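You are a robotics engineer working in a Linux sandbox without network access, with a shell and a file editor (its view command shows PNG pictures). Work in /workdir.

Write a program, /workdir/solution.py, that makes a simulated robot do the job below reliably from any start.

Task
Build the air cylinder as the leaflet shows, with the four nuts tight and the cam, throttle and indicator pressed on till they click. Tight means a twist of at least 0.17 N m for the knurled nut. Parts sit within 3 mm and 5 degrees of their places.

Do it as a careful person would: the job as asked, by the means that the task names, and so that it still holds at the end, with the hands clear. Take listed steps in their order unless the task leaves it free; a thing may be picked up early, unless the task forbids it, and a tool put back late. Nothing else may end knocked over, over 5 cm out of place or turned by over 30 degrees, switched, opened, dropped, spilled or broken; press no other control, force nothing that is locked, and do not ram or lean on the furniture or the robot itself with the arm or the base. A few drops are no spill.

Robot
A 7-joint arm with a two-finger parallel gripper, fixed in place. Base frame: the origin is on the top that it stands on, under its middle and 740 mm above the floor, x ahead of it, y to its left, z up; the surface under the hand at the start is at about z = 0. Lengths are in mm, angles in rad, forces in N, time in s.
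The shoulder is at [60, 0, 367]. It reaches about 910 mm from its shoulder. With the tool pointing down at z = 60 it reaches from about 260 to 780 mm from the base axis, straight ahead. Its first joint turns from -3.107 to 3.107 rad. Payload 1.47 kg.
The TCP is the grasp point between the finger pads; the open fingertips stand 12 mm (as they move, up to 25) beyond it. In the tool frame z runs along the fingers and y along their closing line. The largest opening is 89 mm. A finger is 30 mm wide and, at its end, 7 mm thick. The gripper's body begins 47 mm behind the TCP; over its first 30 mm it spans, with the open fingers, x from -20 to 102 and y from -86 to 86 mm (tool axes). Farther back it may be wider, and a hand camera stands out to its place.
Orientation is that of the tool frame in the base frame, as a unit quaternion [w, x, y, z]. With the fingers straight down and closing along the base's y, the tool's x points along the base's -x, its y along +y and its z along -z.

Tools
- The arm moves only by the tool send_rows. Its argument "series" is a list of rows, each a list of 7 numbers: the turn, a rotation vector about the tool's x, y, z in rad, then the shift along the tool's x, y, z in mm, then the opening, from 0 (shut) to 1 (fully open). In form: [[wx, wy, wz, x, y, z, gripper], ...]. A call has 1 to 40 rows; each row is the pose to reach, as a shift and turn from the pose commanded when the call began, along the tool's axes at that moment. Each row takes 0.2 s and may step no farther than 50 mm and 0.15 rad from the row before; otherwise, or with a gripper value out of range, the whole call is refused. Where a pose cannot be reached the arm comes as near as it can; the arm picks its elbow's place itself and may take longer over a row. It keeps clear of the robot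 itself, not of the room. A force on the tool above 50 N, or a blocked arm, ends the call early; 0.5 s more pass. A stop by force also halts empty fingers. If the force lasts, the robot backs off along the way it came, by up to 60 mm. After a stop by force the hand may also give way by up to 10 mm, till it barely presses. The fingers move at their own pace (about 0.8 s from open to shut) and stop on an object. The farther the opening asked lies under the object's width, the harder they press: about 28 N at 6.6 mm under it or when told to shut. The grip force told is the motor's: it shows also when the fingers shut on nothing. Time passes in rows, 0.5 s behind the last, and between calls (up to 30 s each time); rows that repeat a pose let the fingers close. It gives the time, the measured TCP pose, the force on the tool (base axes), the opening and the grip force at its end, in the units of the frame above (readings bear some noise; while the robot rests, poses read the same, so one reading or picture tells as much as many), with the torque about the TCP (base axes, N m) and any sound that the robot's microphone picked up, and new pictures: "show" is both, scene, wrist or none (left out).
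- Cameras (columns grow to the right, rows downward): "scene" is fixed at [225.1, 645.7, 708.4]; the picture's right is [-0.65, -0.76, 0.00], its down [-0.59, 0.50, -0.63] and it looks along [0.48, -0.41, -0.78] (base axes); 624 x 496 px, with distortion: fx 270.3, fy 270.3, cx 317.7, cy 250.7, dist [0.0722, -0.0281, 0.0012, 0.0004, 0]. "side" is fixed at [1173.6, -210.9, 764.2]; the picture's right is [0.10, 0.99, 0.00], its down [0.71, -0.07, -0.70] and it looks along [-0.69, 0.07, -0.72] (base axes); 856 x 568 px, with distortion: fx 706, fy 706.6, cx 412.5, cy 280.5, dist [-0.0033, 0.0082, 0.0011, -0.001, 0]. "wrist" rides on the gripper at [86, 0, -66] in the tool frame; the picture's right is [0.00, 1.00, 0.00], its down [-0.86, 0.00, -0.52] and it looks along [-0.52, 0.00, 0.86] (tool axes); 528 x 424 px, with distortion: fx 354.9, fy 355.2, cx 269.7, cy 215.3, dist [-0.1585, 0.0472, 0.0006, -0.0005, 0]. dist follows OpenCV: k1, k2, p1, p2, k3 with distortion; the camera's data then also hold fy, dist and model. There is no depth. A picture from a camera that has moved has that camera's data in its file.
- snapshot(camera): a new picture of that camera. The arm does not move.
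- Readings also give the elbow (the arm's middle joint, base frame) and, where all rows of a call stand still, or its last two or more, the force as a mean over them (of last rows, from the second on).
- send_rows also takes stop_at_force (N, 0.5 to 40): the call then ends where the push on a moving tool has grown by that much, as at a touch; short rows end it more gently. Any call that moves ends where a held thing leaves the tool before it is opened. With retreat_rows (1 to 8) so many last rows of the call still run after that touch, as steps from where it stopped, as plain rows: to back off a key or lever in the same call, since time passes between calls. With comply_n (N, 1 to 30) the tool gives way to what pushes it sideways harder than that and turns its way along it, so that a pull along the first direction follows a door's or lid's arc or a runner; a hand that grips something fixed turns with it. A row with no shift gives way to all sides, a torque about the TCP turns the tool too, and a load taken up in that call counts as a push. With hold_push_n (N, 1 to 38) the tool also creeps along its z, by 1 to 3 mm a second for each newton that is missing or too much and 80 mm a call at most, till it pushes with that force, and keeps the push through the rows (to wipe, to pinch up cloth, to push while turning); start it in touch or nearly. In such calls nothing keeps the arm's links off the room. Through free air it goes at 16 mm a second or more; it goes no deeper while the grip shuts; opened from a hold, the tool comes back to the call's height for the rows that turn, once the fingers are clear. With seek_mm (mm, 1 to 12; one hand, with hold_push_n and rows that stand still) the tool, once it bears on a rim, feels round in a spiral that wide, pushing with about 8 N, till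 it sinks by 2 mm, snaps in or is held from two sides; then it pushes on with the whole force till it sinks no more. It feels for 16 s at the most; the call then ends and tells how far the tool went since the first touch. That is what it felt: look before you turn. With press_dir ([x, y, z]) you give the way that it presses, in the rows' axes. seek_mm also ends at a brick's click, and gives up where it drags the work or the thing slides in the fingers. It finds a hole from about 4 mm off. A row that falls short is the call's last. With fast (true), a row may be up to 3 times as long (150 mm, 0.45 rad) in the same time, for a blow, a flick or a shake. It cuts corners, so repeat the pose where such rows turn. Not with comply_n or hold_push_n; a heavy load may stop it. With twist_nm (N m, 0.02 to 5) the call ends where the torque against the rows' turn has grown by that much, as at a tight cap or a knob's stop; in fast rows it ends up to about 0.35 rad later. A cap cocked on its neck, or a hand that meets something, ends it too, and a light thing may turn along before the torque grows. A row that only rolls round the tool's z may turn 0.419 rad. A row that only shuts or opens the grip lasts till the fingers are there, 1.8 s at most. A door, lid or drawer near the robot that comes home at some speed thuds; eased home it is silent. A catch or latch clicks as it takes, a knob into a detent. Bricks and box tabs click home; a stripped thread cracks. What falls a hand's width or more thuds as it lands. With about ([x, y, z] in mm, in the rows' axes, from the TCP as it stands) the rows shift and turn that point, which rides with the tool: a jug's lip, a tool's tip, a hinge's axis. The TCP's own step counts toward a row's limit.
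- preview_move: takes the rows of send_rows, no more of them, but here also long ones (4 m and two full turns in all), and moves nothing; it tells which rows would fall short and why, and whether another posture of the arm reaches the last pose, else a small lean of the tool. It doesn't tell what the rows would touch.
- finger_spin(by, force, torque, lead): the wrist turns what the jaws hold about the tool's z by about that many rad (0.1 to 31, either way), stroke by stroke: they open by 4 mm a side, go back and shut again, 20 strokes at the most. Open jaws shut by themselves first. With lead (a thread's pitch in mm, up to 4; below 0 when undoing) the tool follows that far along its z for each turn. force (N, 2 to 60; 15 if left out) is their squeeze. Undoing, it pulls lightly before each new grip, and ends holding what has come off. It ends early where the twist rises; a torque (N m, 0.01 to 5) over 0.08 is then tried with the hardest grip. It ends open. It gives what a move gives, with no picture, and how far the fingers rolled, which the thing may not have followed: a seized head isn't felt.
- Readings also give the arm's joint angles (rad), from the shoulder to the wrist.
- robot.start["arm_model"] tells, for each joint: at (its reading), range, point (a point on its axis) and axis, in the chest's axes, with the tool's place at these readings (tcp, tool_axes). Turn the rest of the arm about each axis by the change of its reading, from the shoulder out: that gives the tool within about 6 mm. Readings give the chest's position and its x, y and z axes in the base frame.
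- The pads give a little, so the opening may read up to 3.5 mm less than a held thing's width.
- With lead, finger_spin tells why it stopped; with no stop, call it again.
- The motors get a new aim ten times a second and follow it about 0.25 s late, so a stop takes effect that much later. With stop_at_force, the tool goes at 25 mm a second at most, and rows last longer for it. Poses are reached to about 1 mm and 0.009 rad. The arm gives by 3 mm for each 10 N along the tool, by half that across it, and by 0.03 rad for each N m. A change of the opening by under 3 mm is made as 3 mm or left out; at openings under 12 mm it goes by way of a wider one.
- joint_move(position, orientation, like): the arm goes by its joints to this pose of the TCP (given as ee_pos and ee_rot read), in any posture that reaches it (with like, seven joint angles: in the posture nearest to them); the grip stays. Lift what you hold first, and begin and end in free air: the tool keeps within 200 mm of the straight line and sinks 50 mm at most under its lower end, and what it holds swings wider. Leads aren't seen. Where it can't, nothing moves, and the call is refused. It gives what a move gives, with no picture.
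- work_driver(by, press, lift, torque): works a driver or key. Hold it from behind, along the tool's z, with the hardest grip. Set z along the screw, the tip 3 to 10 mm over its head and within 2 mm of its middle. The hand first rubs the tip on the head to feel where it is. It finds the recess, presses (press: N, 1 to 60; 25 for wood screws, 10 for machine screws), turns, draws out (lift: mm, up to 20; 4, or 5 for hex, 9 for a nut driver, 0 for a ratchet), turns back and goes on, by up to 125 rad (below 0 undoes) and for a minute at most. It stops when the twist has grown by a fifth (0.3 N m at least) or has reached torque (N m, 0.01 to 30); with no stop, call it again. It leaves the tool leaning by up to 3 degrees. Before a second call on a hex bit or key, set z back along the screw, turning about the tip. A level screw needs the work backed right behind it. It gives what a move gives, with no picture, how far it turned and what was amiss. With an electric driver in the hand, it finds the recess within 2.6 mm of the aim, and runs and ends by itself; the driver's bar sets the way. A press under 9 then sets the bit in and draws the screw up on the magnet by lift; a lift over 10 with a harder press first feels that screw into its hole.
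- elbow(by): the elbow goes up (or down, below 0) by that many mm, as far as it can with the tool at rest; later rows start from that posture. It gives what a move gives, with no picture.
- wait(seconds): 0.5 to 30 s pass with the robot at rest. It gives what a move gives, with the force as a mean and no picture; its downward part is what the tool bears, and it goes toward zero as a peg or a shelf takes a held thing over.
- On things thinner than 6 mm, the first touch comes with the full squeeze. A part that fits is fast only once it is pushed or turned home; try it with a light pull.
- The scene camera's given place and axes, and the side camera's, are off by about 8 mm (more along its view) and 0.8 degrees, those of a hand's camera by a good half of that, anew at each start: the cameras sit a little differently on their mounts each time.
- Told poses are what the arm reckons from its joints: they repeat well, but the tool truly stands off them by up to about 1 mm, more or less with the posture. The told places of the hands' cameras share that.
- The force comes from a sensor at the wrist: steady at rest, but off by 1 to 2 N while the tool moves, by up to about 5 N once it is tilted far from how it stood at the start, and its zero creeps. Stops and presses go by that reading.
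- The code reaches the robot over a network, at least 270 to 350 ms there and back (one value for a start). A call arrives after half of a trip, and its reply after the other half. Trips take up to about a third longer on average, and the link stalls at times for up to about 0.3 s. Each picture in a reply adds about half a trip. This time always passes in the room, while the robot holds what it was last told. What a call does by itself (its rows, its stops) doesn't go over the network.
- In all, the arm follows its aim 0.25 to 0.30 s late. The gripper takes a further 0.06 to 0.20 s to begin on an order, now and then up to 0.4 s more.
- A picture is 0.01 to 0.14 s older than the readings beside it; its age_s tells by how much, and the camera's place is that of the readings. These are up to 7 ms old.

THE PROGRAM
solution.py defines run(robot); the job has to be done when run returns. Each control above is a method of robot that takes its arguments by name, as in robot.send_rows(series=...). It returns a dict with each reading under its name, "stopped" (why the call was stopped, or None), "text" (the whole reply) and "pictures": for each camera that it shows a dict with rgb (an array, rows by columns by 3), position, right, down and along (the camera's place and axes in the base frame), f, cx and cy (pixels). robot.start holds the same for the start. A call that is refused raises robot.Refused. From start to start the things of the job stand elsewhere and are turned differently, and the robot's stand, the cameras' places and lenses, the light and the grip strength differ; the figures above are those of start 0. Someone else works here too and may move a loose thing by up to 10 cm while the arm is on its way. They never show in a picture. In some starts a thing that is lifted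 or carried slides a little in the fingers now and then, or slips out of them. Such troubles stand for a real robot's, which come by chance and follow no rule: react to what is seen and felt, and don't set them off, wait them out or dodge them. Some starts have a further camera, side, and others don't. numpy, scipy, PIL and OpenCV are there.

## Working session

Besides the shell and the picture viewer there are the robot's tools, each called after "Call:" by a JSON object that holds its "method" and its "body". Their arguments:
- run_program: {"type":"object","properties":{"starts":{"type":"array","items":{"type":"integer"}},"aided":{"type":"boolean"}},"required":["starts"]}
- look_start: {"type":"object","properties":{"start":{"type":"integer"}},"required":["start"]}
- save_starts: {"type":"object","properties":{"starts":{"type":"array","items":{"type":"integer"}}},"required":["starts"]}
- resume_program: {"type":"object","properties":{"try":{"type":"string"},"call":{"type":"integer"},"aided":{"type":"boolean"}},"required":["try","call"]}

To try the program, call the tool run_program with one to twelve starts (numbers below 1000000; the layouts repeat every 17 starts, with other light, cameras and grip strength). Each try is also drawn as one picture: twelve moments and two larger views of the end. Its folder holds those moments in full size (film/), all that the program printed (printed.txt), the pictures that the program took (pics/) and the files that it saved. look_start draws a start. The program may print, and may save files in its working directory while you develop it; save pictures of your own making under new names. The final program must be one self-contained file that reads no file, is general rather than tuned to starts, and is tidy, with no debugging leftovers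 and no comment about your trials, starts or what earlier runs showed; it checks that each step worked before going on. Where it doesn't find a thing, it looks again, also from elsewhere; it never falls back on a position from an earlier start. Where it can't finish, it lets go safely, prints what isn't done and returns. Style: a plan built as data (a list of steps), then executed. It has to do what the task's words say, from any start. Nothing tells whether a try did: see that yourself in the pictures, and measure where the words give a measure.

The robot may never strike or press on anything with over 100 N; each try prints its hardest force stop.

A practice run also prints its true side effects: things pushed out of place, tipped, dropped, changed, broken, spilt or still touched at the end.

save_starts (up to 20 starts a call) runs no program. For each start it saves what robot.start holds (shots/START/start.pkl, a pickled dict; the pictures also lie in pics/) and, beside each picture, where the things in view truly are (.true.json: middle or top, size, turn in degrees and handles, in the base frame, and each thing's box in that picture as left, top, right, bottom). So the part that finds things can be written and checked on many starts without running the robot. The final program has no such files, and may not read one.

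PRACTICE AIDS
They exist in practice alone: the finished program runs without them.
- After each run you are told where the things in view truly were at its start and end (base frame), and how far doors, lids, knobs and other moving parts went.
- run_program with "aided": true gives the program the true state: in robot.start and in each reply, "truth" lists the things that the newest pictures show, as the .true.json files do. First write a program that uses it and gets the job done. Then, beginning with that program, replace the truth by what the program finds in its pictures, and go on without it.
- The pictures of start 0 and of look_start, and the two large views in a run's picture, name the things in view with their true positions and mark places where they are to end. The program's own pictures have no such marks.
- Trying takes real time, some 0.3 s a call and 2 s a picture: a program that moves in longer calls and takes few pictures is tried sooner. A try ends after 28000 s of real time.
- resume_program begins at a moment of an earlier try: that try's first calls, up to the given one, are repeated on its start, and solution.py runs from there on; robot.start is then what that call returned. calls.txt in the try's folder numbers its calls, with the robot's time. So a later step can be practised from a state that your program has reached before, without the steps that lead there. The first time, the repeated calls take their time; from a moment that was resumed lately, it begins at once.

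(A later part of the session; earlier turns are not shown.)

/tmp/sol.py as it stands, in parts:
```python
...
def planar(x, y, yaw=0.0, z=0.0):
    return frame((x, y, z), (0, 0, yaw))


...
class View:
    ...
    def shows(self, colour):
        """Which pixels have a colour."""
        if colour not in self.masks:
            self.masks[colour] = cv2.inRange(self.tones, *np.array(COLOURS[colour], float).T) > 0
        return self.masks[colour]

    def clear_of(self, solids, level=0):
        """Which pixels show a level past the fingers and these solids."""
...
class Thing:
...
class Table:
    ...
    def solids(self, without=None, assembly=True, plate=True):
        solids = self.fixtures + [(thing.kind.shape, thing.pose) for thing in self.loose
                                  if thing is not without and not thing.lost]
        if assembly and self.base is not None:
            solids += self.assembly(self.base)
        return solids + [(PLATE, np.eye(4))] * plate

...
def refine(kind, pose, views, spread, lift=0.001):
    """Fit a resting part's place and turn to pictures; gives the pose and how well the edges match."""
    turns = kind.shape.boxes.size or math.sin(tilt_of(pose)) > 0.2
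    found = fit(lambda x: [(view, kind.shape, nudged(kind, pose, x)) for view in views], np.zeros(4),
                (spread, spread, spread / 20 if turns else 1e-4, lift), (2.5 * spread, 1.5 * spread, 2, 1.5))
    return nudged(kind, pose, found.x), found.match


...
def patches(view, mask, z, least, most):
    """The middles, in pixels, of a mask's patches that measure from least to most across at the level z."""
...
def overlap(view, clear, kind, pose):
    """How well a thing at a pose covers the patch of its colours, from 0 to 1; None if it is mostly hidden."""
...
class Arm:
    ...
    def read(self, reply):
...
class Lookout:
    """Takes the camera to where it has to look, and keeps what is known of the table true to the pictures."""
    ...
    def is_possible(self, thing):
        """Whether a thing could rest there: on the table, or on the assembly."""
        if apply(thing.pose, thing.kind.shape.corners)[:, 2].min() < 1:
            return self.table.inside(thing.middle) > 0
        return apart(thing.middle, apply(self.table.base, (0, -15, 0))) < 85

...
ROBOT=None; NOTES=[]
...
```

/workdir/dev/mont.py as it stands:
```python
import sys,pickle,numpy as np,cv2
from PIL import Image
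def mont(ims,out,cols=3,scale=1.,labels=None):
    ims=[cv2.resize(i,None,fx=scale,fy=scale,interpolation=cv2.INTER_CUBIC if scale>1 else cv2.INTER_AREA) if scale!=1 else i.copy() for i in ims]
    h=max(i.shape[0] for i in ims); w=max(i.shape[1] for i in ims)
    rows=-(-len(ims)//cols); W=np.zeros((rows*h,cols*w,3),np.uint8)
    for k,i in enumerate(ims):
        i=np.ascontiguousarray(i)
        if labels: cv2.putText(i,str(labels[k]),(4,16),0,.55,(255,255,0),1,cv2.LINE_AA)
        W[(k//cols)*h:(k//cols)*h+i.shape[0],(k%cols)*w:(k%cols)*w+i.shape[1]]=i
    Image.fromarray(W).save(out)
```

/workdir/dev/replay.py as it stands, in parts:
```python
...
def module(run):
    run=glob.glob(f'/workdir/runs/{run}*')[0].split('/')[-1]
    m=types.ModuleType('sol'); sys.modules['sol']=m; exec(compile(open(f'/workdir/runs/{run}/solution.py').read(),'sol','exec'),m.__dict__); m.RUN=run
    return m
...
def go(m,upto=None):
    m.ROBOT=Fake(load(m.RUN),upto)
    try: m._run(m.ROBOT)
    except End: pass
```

```bash
cd /workdir && ls runs/ | tail -15; for s in 155 168; do echo == $s; cut -c1-260 runs/021_start$s/notes.txt | grep -v -E "stroke|seated|^[0-9 ]*base|held" | head -70; done
```

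```text
020_start149
020_start150
020_start152
021_start154
021_start155
021_start156
021_start157
021_start158
021_start159
021_start160
021_start162
021_start163
021_start164
021_start165
021_start168
== 155
[18 t=37 rt=40 cpu=1] leaflet 1.5942426919937134 Fit(x=array([-25.03,  -1.18,   0.03]), match=0.4376480514938767, count=370)
[18 t=37 rt=40 cpu=1] fixtures 0.7466666666666667
[28 t=55 rt=65 cpu=3] calib 5 Fit(x=array([-0.87,  3.95, -1.25, -0.  ,  0.  , -0.  , -2.2 ,  0.49,  0.  ]), match=0.6906031056889635, count=4612)
[28 t=55 rt=70 cpu=5] stock holder [(array([259., -24.,   9.]), array([1.28, 0.8 , 0.92, 5.  ])), (array([ 108., -189.,    9.]), array([1.02, 0.78, 0.44, 4.  ]))]
[28 t=55 rt=71 cpu=6] stock cap [(array([ 626., -333.,   17.]), array([1.43, 0.94, 0.93, 5.  ]))]
[28 t=55 rt=72 cpu=6] stock piston [(array([ 709., -155.,   64.]), array([1.13, 0.72, 0.8 , 4.  ]))]
[28 t=55 rt=73 cpu=7] stock cam [(array([320., -74.,  11.]), array([1.2 , 0.82, 0.7 , 8.  ]))]
[28 t=55 rt=75 cpu=7] stock sleeve [(array([ 610., -216.,   10.]), array([1.01, 0.52, 0.92, 8.  ]))]
[28 t=55 rt=76 cpu=8] stock barrel [(array([556.,  -7.,  35.]), array([1.18, 0.7 , 0.92, 5.  ]))]
[28 t=55 rt=77 cpu=8] stock indicator [(array([341.,  12.,   8.]), array([1.07, 0.74, 0.61, 6.  ]))]
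[28 t=55 rt=80 cpu=11] stock throttle [(array([361.,  90.,   9.]), array([1.15, 0.79, 0.68, 6.  ])), (array([-12., 210.,   9.]), array([0.77, 0.69, 0.36, 1.  ]))]
[28 t=55 rt=80 cpu=11] stock bush [(array([ 780., -421.,   12.]), array([1.25, 0.83, 0.89, 2.  ]))]
[28 t=55 rt=81 cpu=12] stock spring [(array([ 626., -140.,   21.]), array([1.27, 0.9 , 0.68, 8.  ]))]
[28 t=55 rt=83 cpu=14] stock nut [(array([ 381., -104.,    8.]), array([1.23, 0.76, 0.87, 9.  ])), (array([498.,  34.,   8.]), array([1.21, 0.76, 0.86, 6.  ])), (array([ 523., -298.,    9.]), array([1.18, 0.71, 0.87, 8.  ])), (array([538., -78.,   8.]), array(
[28 t=55 rt=83 cpu=14] DONE survey: table None
[30 t=75 rt=94 cpu=14] move barrel [496.12  -0.01  71.25  -0.     0.  ] [440.38  -0.51 101.25  -0.28   0.  ] True
[32 t=76 rt=96 cpu=14] spot barrel [-0.16  0.3   0.  ] 0.69 0.4099949005609383
[36 t=93 rt=109 cpu=14] spot barrel [-0.82  0.41 -0.  ] 0.54 0.9484958979033729
[37 t=96 rt=111 cpu=14] H [-1.05  0.   71.2 ] [ 0.    0.   71.25] 46.7
[43 t=109 rt=128 cpu=15] base Fit(x=array([ 0.39, -0.25,  0.  ]), match=0.8206072301672609, count=298)
[45 t=113 rt=132 cpu=15] probe [ 0.09 -0.17 29.9 ] [ 0.2 -0.1  0.4]
[48 t=117 rt=137 cpu=15] base Fit(x=array([0.07, 0.38, 0.  ]), match=0.7048026212216625, count=397)
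[48 t=117 rt=137 cpu=15] DONE set in: barrel None
[48 t=117 rt=137 cpu=15] move piston [667.35  -0.23 117.05   0.     0.  ] [439.9   -0.51 152.05  -0.28   0.  ] True
[50 t=120 rt=140 cpu=15] spot piston [-0.49  0.96 -0.  ] 0.81 0.95
[53 t=126 rt=146 cpu=15] spot piston [-0.48  0.35 -0.  ] 0.72 0.9523171711759979
[54 t=129 rt=148 cpu=15] H [ -0.81  -0.   116.7 ] [  0.     0.   117.05] 9.9
[60 t=139 rt=163 cpu=15] base Fit(x=array([-0.06,  0.03, -0.  ]), match=0.7131433641112154, count=433)
[62 t=150 rt=174 cpu=16] probe [-0.46 -0.14 35.  ] [ 0.1 -0.2  0.2]
[65 t=153 rt=179 cpu=16] base Fit(x=array([-0.11,  0.07, -0.  ]), match=0.7130961608886719, count=400)
[65 t=153 rt=179 cpu=16] DONE set in: piston None
[65 t=153 rt=179 cpu=16] move sleeve [590.48  -0.37  32.19   0.     0.  ] [440.04  -0.51 129.19  -0.28   0.  ] True
[67 t=156 rt=182 cpu=16] spot sleeve [-0.5   0.95  0.  ] 0.92 0.8517034068136272
[70 t=165 rt=189 cpu=16] spot sleeve [-0.5   0.38  0.  ] 0.85 0.9351425942962281
[71 t=168 rt=191 cpu=16] H [-0.34  0.   31.7 ] [ 0.    0.   32.19] 19.6
[77 t=177 rt=204 cpu=16] base Fit(x=array([-0.08, -0.  ,  0.  ]), match=0.7206212485708842, count=410)
[79 t=187 rt=217 cpu=16] probe [ 0.03  0.27 94.8 ] [ 0.2 -0.1  0. ]
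[82 t=191 rt=222 cpu=16] base Fit(x=array([ 0.27, -0.06,  0.  ]), match=0.7249964904785157, count=400)
[82 t=191 rt=222 cpu=16] DONE set in: sleeve None
[82 t=191 rt=222 cpu=17] move spring [582.73  -0.24  49.46   0.     0.  ] [439.88  -0.51 128.46  -0.28   0.  ] True
[84 t=194 rt=225 cpu=17] spot spring [-1.31  1.13 -0.  ] 0.59 0.799659960328705
[87 t=203 rt=232 cpu=17] spot spring [-0.89  0.56 -0.  ] 0.53 0.885599523951205
[88 t=206 rt=234 cpu=17] H [-1.  -0.  50.7] [ 0.    0.   50.46] 35.6
[94 t=215 rt=249 cpu=17] base Fit(x=array([-0.2 ,  0.03, -0.  ]), match=0.7061605932505708, count=438)
[97 t=228 rt=263 cpu=17] probe [ 0.16  0.06 76.1 ] [ 0.  -0.4 -0.1]
[100 t=232 rt=266 cpu=17] base Fit(x=array([ 0.01, -0.04,  0.  ]), match=0.7301102397597838, count=428)
[100 t=232 rt=266 cpu=17] DONE set in: spring None
[100 t=232 rt=266 cpu=17] move cap [656.79  -0.53  24.93  -0.7    0.  ] [440.05  -0.51 119.93  -0.28   0.  ] True
[102 t=235 rt=269 cpu=18] spot cap [-0.28  0.79 -0.  ] 0.98 0.9642670254915153
[105 t=245 rt=278 cpu=18] spot cap [-0.14  0.74  0.  ] 0.74 0.7734267113829157
[106 t=247 rt=280 cpu=18] H [-0.52 -0.   24.9 ] [ 0.    0.   24.93] 75.9
[112 t=257 rt=295 cpu=18] base Fit(x=array([ 0.25, -0.06,  0.  ]), match=0.711981034206402, count=329)
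[114 t=267 rt=307 cpu=18] probe [-0.13 -0.33 96.6 ] [ 0.2  0.2 -2. ]
[117 t=271 rt=312 cpu=18] base Fit(x=array([-0.66,  0.01,  0.  ]), match=0.7222222222222222, count=342)
[117 t=271 rt=312 cpu=18] DONE set in: cap None
[117 t=271 rt=312 cpu=18] move nut [550.17  -0.57  32.16   0.     0.  ] [461.05  -0.58 152.16  -0.2    0.  ] True
[119 t=274 rt=316 cpu=18] spot nut [-0.24  0.82 -0.  ] 0.89 0.7936507936507936
[122 t=283 rt=323 cpu=19] spot nut [-0.37  0.4  -0.  ] 0.68 0.7670775552131485
[123 t=286 rt=324 cpu=19] H [-0.93 -0.   32.4 ] [ 0.    0.   32.16] 22.1
[129 t=296 rt=338 cpu=19] base Fit(x=array([ 0.47,  0.23, -0.  ]), match=0.7300884955752213, count=226)
[131 t=299 rt=343 cpu=19] probe [-28.19  27.84 125.5 ] [0.4 0.  0.5]
[132 t=301 rt=346 cpu=19] push [-27.8   27.95 125.2 ] [-0.3  0.   0.5]
[166 t=389 rt=493 cpu=20] base Fit(x=array([-0.07, -0.23, -0.  ]), match=0.7090033541298587, count=283)
[166 t=389 rt=493 cpu=20] DONE screw on: nut None
[166 t=389 rt=494 cpu=20] move nut [337.48  -0.31  32.16   0.     0.  ] [422.38  -0.43 152.16  -0.36   0.  ] True
[168 t=391 rt=495 cpu=20] spot nut [-1.05  0.02 -0.  ] 0.86 0.8017751479289941
[171 t=401 rt=501 cpu=20] spot nut [-0.02  0.41 -0.  ] 0.8 0.8061897513952309
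[172 t=403 rt=503 cpu=20] H [ 0.12 -0.   32.  ] [ 0.    0.   32.16] 22.1
[178 t=412 rt=513 cpu=20] base Fit(x=array([ 0.09,  0.35, -0.  ]), match=0.6522905789888822, count=260)
[180 t=416 rt=517 cpu=20] probe [ 28.22 -28.15 124.6 ] [-0.2 -0.3  0.2]
== 168
[18 t=36 rt=36 cpu=1] leaflet 1.6273947954177856 Fit(x=array([5.78, 3.03, 0.01]), match=0.6423144070607312, count=265)
[18 t=36 rt=36 cpu=1] fixtures 0.7680114863695208
[28 t=56 rt=61 cpu=5] calib 5 Fit(x=array([-4.89, -1.27, -3.98,  0.  ,  0.01,  0.  ,  4.15, -3.29,  0.01]), match=0.7047198245221649, count=4506)
[28 t=56 rt=66 cpu=7] stock holder [(array([ 188., -166.,    9.]), array([1.19, 0.72, 0.89, 5.  ]))]
[28 t=56 rt=66 cpu=8] stock cap [(array([ 730., -422.,   18.]), array([1.33, 0.92, 0.86, 2.  ]))]
[28 t=56 rt=67 cpu=8] stock piston [(array([ 612., -440.,   64.]), array([1.14, 0.77, 0.71, 4.  ]))]
[28 t=56 rt=71 cpu=9] stock cam [(array([ 301., -290.,   12.]), array([1.17, 0.81, 0.65, 9.  ]))]
[28 t=56 rt=73 cpu=10] stock sleeve [(array([ 584., -226.,   10.]), array([1.15, 0.7 , 0.84, 8.  ]))]
[28 t=56 rt=74 cpu=11] stock barrel [(array([ 485., -502.,   35.]), array([1.25, 0.91, 0.63, 5.  ]))]
[28 t=56 rt=78 cpu=13] stock indicator [(array([ 331., -230.,    8.]), array([1.07, 0.78, 0.51, 8.  ]))]
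[28 t=56 rt=83 cpu=16] stock throttle [(array([298., -51.,   9.]), array([1.09, 0.76, 0.62, 6.  ]))]
[28 t=56 rt=84 cpu=17] stock bush [(array([ 286., -143.,   12.]), array([1.28, 0.85, 0.81, 5.  ]))]
[28 t=56 rt=84 cpu=18] stock spring [(array([ 300., -403.,   21.]), array([1.16, 0.85, 0.57, 8.  ]))]
[28 t=56 rt=89 cpu=21] stock nut [(array([416., -31.,   8.]), array([1.28, 0.82, 0.86, 8.  ])), (array([ 350., -170.,    8.]), array([1.2 , 0.74, 0.87, 8.  ])), (array([ 404., -126.,    8.]), array([1.19, 0.74, 0.84, 7.  ])), (array([232., -83.,   9.]), array(
[28 t=56 rt=89 cpu=21] DONE survey: table None
[30 t=84 rt=105 cpu=21] move barrel [658.19  -0.87  71.25   0.     0.  ] [467.54  -0.78 101.25  -0.09   0.  ] True
[32 t=88 rt=109 cpu=22] spot barrel [ 0.09  1.04 -0.  ] 0.63 0.848310291858679
[35 t=96 rt=116 cpu=22] spot barrel [-2.86  0.53  0.  ] 0.04 0.17293641893499168
[35 t=96 rt=116 cpu=22] not taken  62.8
[46 t=117 rt=138 cpu=25] examined barrel [ 529.85 -542.84   35.  ] (np.float64(1.0124222539063341), np.float64(0.7774911318929377), 0.6698622440267925, 1) []
[52 t=132 rt=153 cpu=27] examined barrel [ 530.12 -542.53   35.  ] (np.float64(1.1719525012065075), np.float64(0.8396624472573839), 0.8645801078982469, 1) []
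[116 t=292 rt=308 cpu=47] TROUBLE the barrel is nowhere to be seen
[120 t=302 rt=316 cpu=48] refind [(0.73, array([ 0.46, -0.11, -0.25])), (0.73, array([ 0.48, -0.12, -0.23]))]
[120 t=302 rt=316 cpu=48] base Fit(x=array([-0.24, -0.25, -0.  ]), match=0.7108527220436609, count=491)
[131 t=328 rt=340 cpu=51] examined barrel [ 529.87 -542.83   35.  ] (np.float64(1.1732480563690253), np.float64(0.8443074927019137), 0.8578811273342226, 1) []
[143 t=355 rt=367 cpu=55] examined barrel [ 529.94 -542.92   35.  ] (np.float64(1.1071191636992666), np.float64(0.772), 0.8702383273985328, 1) []
[199 t=493 rt=486 cpu=69] TROUBLE the barrel is nowhere to be seen
[203 t=503 rt=493 cpu=70] refind [(0.78, array([ 0.1 ,  0.16, -0.05])), (0.78, array([ 0.1 ,  0.16, -0.05]))]
[203 t=503 rt=493 cpu=70] base Fit(x=array([-0.15, -0.26, -0.  ]), match=0.7642542164406939, count=499)
[212 t=521 rt=509 cpu=72] examined barrel [ 529.91 -542.61   35.  ] (np.float64(1.0282092982001043), np.float64(0.7821623355790824), 0.6920939252420437, 1) []
[218 t=536 rt=522 cpu=73] examined barrel [ 530.32 -542.88   35.  ] (np.float64(1.1838980074757006), np.float64(0.8403388725969371), 0.8871182697575267, 1) []
[282 t=689 rt=632 cpu=90] TROUBLE the barrel is nowhere to be seen
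[287 t=703 rt=638 cpu=90] refind [(0.73, array([ 0.52,  0.45, -0.19])), (0.73, array([ 0.59,  0.52, -0.3 ]))]
[287 t=703 rt=638 cpu=90] base Fit(x=array([-0.22, -0.29, -0.  ]), match=0.7268298804640531, count=499)
[296 t=722 rt=652 cpu=93] examined barrel [ 529.95 -542.62   35.  ] (np.float64(1.009433614436812), np.float64(0.7931369375202331), 0.6325933538331576, 1) []
[302 t=738 rt=661 cpu=94] examined barrel [ 529.97 -542.86   35.  ] (np.float64(1.1731650147793007), np.float64(0.8426527958387516), 0.8610244378810976, 1) []
[352 t=850 rt=731 cpu=106] examined barrel [ 522.82 -566.7    23.5 ] (np.float64(0.8203948406245181), np.float64(0.7984462667242124), 0.3438971478006114, 1) []
[370 t=902 rt=758 cpu=111] TROUBLE the barrel is nowhere to be seen
[375 t=916 rt=767 cpu=112] refind [(0.78, array([ 0.02,  0.26, -0.3 ])), (0.78, array([ 0.04,  0.28, -0.32]))]
[375 t=916 rt=767 cpu=112] base Fit(x=array([-0.24, -0.33, -0.  ]), match=0.7614101630722929, count=501)
[384 t=935 rt=781 cpu=115] examined barrel [ 529.77 -542.92   35.  ] (np.float64(1.0145745410781382), np.float64(0.7893376413570274), 0.6504737994422211, 1) []
[390 t=951 rt=790 cpu=117] examined barrel [ 530.07 -542.94   35.  ] (np.float64(1.1833768326922407), np.float64(0.853298326222514), 0.8601570129394531, 1) []
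[454 t=1105 rt=892 cpu=134] TROUBLE the barrel is nowhere to be seen
[454 t=1105 rt=892 cpu=134] DONE set in: barrel the barrel is nowhere to be seen
```

```bash
cd /workdir && cat dev/rv.py dev/dump.py dev/dj.py dev/replay.py dev/t22.py dev/t20.py dev/h_rec.py
```

```text
import sys,pickle,cv2,numpy as np
sys.path.insert(0,'/workdir/dev')
from mont import mont
def load(run): return pickle.load(open(f'/workdir/runs/{run}/rec.pkl','rb'))
def pic(o,cam='wrist'):
    p=dict(o['pictures'][cam])
    if 'png' in p: p['rgb']=cv2.imdecode(np.frombuffer(p['png'],np.uint8),1)
    return p
if __name__=='__main__':
    import glob
    run=glob.glob(f'/workdir/runs/{sys.argv[1]}*')[0].split('/')[-1]
    L=load(run); ks=[int(k) for k in sys.argv[2].split(',')]
    cols=int(sys.argv[3]) if len(sys.argv)>3 else 3
    sc=float(sys.argv[4]) if len(sys.argv)>4 else 1
    mont([pic(L[k][2])['rgb'] for k in ks],'/workdir/v/m.png',cols,sc,ks)
import sys,glob; sys.path.insert(0,'/workdir/dev')
from rv import *
np.set_printoptions(precision=2,suppress=True,linewidth=200)
run=glob.glob(f'/workdir/runs/{sys.argv[1]}*')[0].split('/')[-1]
L=load(run); names=sys.argv[4].split(',') if len(sys.argv)>4 else []
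for k in range(int(sys.argv[2]),min(int(sys.argv[3])+1,len(L))):
    n,kw,o=L[k]
    if isinstance(o,str): print(k,n,o); continue
    tr=[(t['name'].split()[-1],t['centre'],t['yaw'],t['tilt'],t['foot_top_z']) for t in o.get('truth',[]) if t['name'].split()[-1] in names and (not t['name'].endswith('nut') or t['centre'][2]>12)]
    if n=='snapshot': print(k,'snap',tr); continue
    print(k,n[:4],{a[:5]:b for a,b in kw.items() if a!='series'},(len(kw['series']),*np.round(kw['series'][-1],2)[[2,5,6]].tolist()) if 'series' in kw else '',o['ee_pos'],o['force'],o['moment'],o['finger_gap'],(o['stopped'] or '')[:30],o.get('heard') or '')
import sys,glob; sys.path.insert(0,'/workdir/dev')
from rv import *
np.set_printoptions(precision=2,suppress=True,linewidth=200)
run=glob.glob(f'/workdir/runs/{sys.argv[1]}*')[0].split('/')[-1]
L=load(run)
for rng in sys.argv[2:]:
  a,b=map(int,rng.split('-'))
  for k in range(a,min(b+1,len(L))):
    n,kw,o=L[k]
    if isinstance(o,str): print(k,n,o); continue
    if n=='snapshot': continue
    print(k,n[:4],o['t'],len(kw.get('series',[])),np.array(o['joint angles']),np.round(o['elbow']),o['ee_pos'],o['force'],o['finger_gap'],(o['stopped'] or '')[:60],o.get('heard') or '')
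print(L[0][2]['arm_model']['range'])
"""Replay a recorded run with the program that made it; hooks may be set on the module before go()."""
import sys,glob,os,types,textwrap,re,time
sys.path.insert(0,'/workdir/dev')
from rv import load,pic,mont
import numpy as np
class End(BaseException): pass
class Fake:
    class Refused(Exception): pass
    def __init__(s,L,upto=None): s.L=L; s.start=L[0][2]; s.n=0; s.t=0; s.t0=time.time(); s.c0=0; s.upto=upto or len(L)-1; s.log=L
    def __getattr__(s,name):
        def call(**kw):
            if s.n>=s.upto: raise End()
            s.n+=1; was,kw0,o=s.L[s.n]; assert was==name,(s.n,was,name)
            if isinstance(o,str): raise s.Refused(o)
            if o.get('pictures'): o=dict(o,pictures={c:pic(o,c) for c in o['pictures']})
            if name=='snapshot': s.truth=o.get('truth')
            s.t=o.get('t',s.t); return o
        return call
def module(run):
    run=glob.glob(f'/workdir/runs/{run}*')[0].split('/')[-1]
    m=types.ModuleType('sol'); sys.modules['sol']=m; exec(compile(open(f'/workdir/runs/{run}/solution.py').read(),'sol','exec'),m.__dict__); m.RUN=run
    return m
def method(m,file,name):
    s=open('/workdir/src/'+file).read(); i=s.index(f'    def {name}('); j=re.search(r'\n(    def |    # -|\S)',s[i+10:]); d={}
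    exec(textwrap.dedent(s[i:i+10+j.start()] if j else s[i:]),m.__dict__,d); return d[name]
def go(m,upto=None):
    m.ROBOT=Fake(load(m.RUN),upto)
    try: m._run(m.ROBOT)
    except End: pass
exec(open('/workdir/dev/replay.py').read())
for run in sys.argv[1:]:
    m=module(run); new=method(m,'p7_look.py','track_held'); old=m.Lookout.track_held
    def hook(self,view,kind,move):
        name=next(n for n,k in m.KINDS.items() if k is kind); got=[]; keep=m.note; m.note=lambda *a:got.append(a)
        h=new(self,view,kind,move); m.note=keep; _,a,b=got[0]
        if b.match>a.match+0.06 or a.match<0.35: print(run[-3:],m.ROBOT.n,name,'still',a.x,round(a.match,2),'moved',b.x,round(b.match,2),flush=True)
        return old(self,view,kind,move)
    m.Lookout.track_held=hook; go(m)
exec(open('/workdir/dev/data.py').read())
for run in sys.argv[1:]:
    run=glob.glob(f'/workdir/runs/{run}*')[0].split('/')[-1]
    L=load(run); kin=Kinematics(L[0][2]); V=list(views(run,7,False)); ol=find_outline(V); lf=find_leaflet(V,ol); W=inverse(wall_behind(lf,ol))
    print(run,'wall at',inverse(W)[:2,3],math.degrees(heading(inverse(W)[:3,1])),'shoulder',apply(W,kin.points[1])[1])
    R=[]
    for k,(n,kw,o) in enumerate(L):
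        if isinstance(o,dict) and 'joint angles' in o:
            q=np.array(o['joint angles']); T,P,A=kin.forward(q)
            R.append((apply(W,P[3])[1],k,n,o['t'],q,np.array(o['ee_pos']),apply(W,P[5])[1],apply(W,apply(T,EMPTY_HAND))[:,1].max(),o['stopped']))
    for r in sorted(R,key=lambda r:-r[0])[:5]: print('  elbow',round(r[0]),*r[1:])
    for r in sorted(R,key=lambda r:-max(r[6],r[7]))[:2]: print('  hand',round(r[0]),*r[1:])


# ---- development harness
import pickle as _pk, time as _tm, traceback as _tb
REPLAY = None
LIMIT_S, LIMIT_CALLS = 3000, 1200
class Watchdog(BaseException): pass
class Rec:
    def __init__(s, robot):
        s._r = robot; s.Refused = robot.Refused; s.start = robot.start; s.old = []; s.t0 = _tm.time(); s.n = 0; s.t = 0
        if REPLAY:
            old = _pk.load(open(f'/workdir/runs/{REPLAY[0]}/rec.pkl', 'rb')); k = 0
            for e in old:
                if isinstance(e[2], dict):
                    for p in e[2].get('pictures', {}).values():
                        if 'png' in p: p['rgb'] = cv2.imdecode(np.frombuffer(p['png'], np.uint8), 1)
                s.old.append(e)
                if len(s.old) > 1 and isinstance(e[2], dict): k += 1
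                if k == REPLAY[1]: break
            s.start = s.old.pop(0)[2]
        s.log = [('start', {}, s.start)]
    def __getattr__(s, name):
        def call(**kw):
            if _tm.time() - s.t0 > LIMIT_S or s.n > LIMIT_CALLS: raise Watchdog()
            if s.old:
                was, kw0, o = s.old.pop(0)
                assert was == name, f'replay differs at {s.n + 1}: {was} vs {name}'
                if isinstance(o, str):
                    s.log.append((name, kw0, o)); raise s.Refused(o)
                kw = kw0
            else:
                try: o = getattr(s._r, name)(**kw)
                except s.Refused as e:
                    s.log.append((name, kw, 'REFUSED ' + str(e))); raise
            s.n += 1; s.t = o.get('t', s.t); s.log.append((name, kw, o)); return o
        return call
    def save(s):
        for _, _, o in s.log:
            if isinstance(o, dict):
                for p in o.get('pictures', {}).values():
                    if not isinstance(p['rgb'], bytes): p['png'] = p.get('png') or cv2.imencode('.png', p['rgb'])[1].tobytes(); p['rgb'] = b''
        _pk.dump(s.log, open('rec.pkl', 'wb'))
np.set_printoptions(precision=2, suppress=True, linewidth=200)
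```

```bash
cd /workdir && python dev/dump.py 021_start168 33 54 barrel | cut -c1-220; python dev/rv.py 021_start168 42,44,46,48,50,52 3 0.9
```

```text
33 send {} (2, 0.0, 0.0, 0.71) [485.3, -502.9, 169.5] [-0.1, 0.0, 0.1] [0.0, -0.02, 0.0] 62.8  
34 send {'stop_': 5} (21, 0.0, 98.22, 0.71) [485.6, -501.0, 70.9] [0.0, -0.3, 0.5] [0.04, 0.0, 0.0] 62.8  
35 snap [('barrel', [529.0, -543.0, 35.0], 12.0, 0, [0.0, 70.0])]
36 send {} (1, 0.0, 0.0, 0.71) [485.6, -501.1, 71.0] [-0.1, -0.2, 0.4] [0.03, -0.02, 0.0] 62.8  
37 send {} (2, 0.0, -20.0, 0.71) [485.8, -501.0, 90.7] [0.0, 0.2, 0.2] [-0.02, 0.01, 0.0] 62.8  
38 snap [('barrel', [529.0, -543.0, 35.0], 12.0, 0, [0.0, 70.0])]
39 send {} (6, 0.0, -190.81, 1.0) [485.9, -502.6, 282.6] [0.4, 0.6, -0.1] [-0.06, 0.05, -0.03] 88.8  
40 snap [('barrel', [529.0, -543.0, 35.0], 12.0, 0, [0.0, 70.0])]
41 send {} (15, -1.72, 0.12, 1.0) [519.1, -456.2, 275.7] [-0.1, -0.2, -0.1] [0.04, -0.01, 0.0] 88.8  
42 snap [('barrel', [529.0, -543.0, 35.0], 12.0, 0, [0.0, 70.0])]
43 send {} (17, 2.05, 81.1, 1.0) [534.4, -551.4, 179.2] [0.1, 0.1, 0.4] [0.0, 0.01, 0.0] 88.8  
44 snap [('barrel', [529.0, -543.0, 35.0], 12.0, 0, [0.0, 70.0])]
45 send {} (10, -1.18, -1.21, 1.0) [539.4, -542.1, 179.2] [0.0, 0.3, -0.2] [-0.04, 0.0, 0.0] 88.8  
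46 snap [('barrel', [529.0, -543.0, 35.0], 12.0, 0, [0.0, 70.0])]
47 send {} (21, 2.66, -115.5, 1.0) [434.2, -527.1, 276.8] [0.0, -0.1, 0.2] [0.02, 0.0, -0.01] 88.8  
48 snap [('barrel', [529.0, -543.0, 35.0], 12.0, 0, [0.0, 70.0])]
49 send {} (4, 0.29, 89.87, 1.0) [492.8, -549.7, 176.1] [0.2, -0.3, 0.6] [0.03, 0.03, 0.01] 88.8  
50 snap [('barrel', [529.0, -543.0, 35.0], 12.0, 0, [0.0, 70.0])]
51 send {} (19, -2.39, -2.99, 1.0) [537.8, -547.9, 178.8] [-0.4, -0.1, 0.1] [0.03, -0.07, 0.0] 88.8  
52 snap [('barrel', [529.0, -543.0, 35.0], 12.0, 0, [0.0, 70.0])]
53 send {} (6, 0.12, -144.5, 1.0) [585.4, -424.7, 322.1] [-0.4, 0.0, 0.7] [0.01, -0.02, 0.0] 88.8  
54 snap [('barrel', [529.0, -543.0, 35.0], 12.0, 0, [0.0, 70.0])]
```

View /workdir/v/m.png

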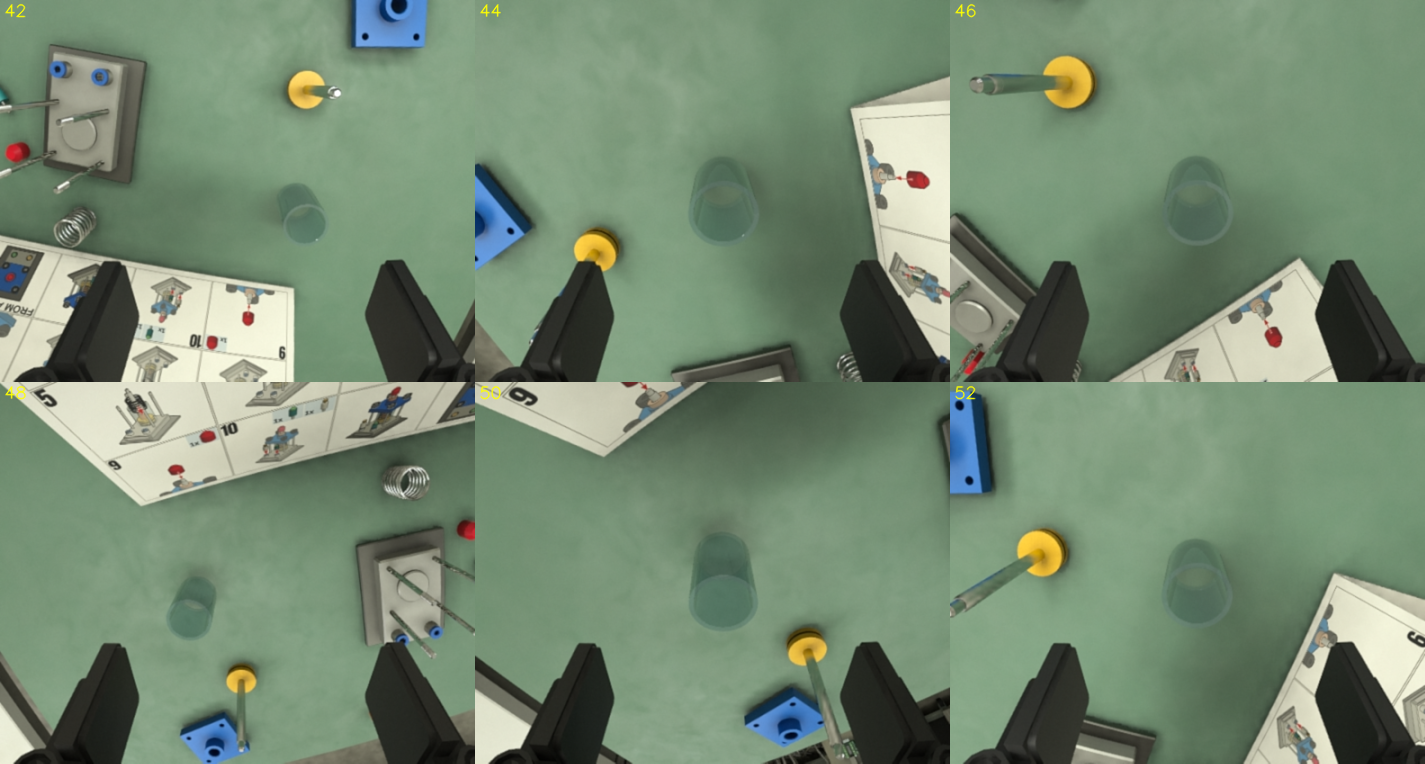

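```bash
cd /workdir && cat > dev/t24.py <<'EOF'
exec(open('/workdir/dev/replay.py').read())
import cv2
m=module('021_start168'); old=m.Lookout.candidates
ims=[]
def hook(self,part,views,near=None):
    r=old(self,part,views,near)
    if near is not None:
        kind=part.kind
        for v in views:
            clear=v.clear_of(self.table.solids(),0)
            pose=m.planar(529,-543)
            print(m.ROBOT.n,'patches',list(m.patches(v,v.shows('glass')&clear,10,0.45*84,1.4*84+12)),'ovl',m.overlap(v,clear,kind,pose),m.refine(kind,pose,[v],2.0)[1], 'fits', self.is_possible(m.Thing('barrel',pose)))
            im=v.image.astype(np.uint8).copy(); im[v.shows('glass')]=(255,0,255); im[~clear]//=2; ims.append(im)
    return r
m.Lookout.candidates=hook; go(m,54)
mont(ims,'/workdir/v/m.png',2,1,list(range(len(ims))))
EOF
python dev/t24.py
```

```text
46 patches [array([274.9 , 229.31])] ovl 0.7007110536522301 0.6291681454505449 fits True
46 patches [array([273.61, 226.87])] ovl 0.6614276358873609 0.6218703470112364 fits True
52 patches [array([274.82, 225.38])] ovl 0.9030957523398128 0.8447713091329563 fits True
52 patches [array([272.72, 228.93])] ovl 0.6841848356654735 0.5996149193426097 fits True
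```

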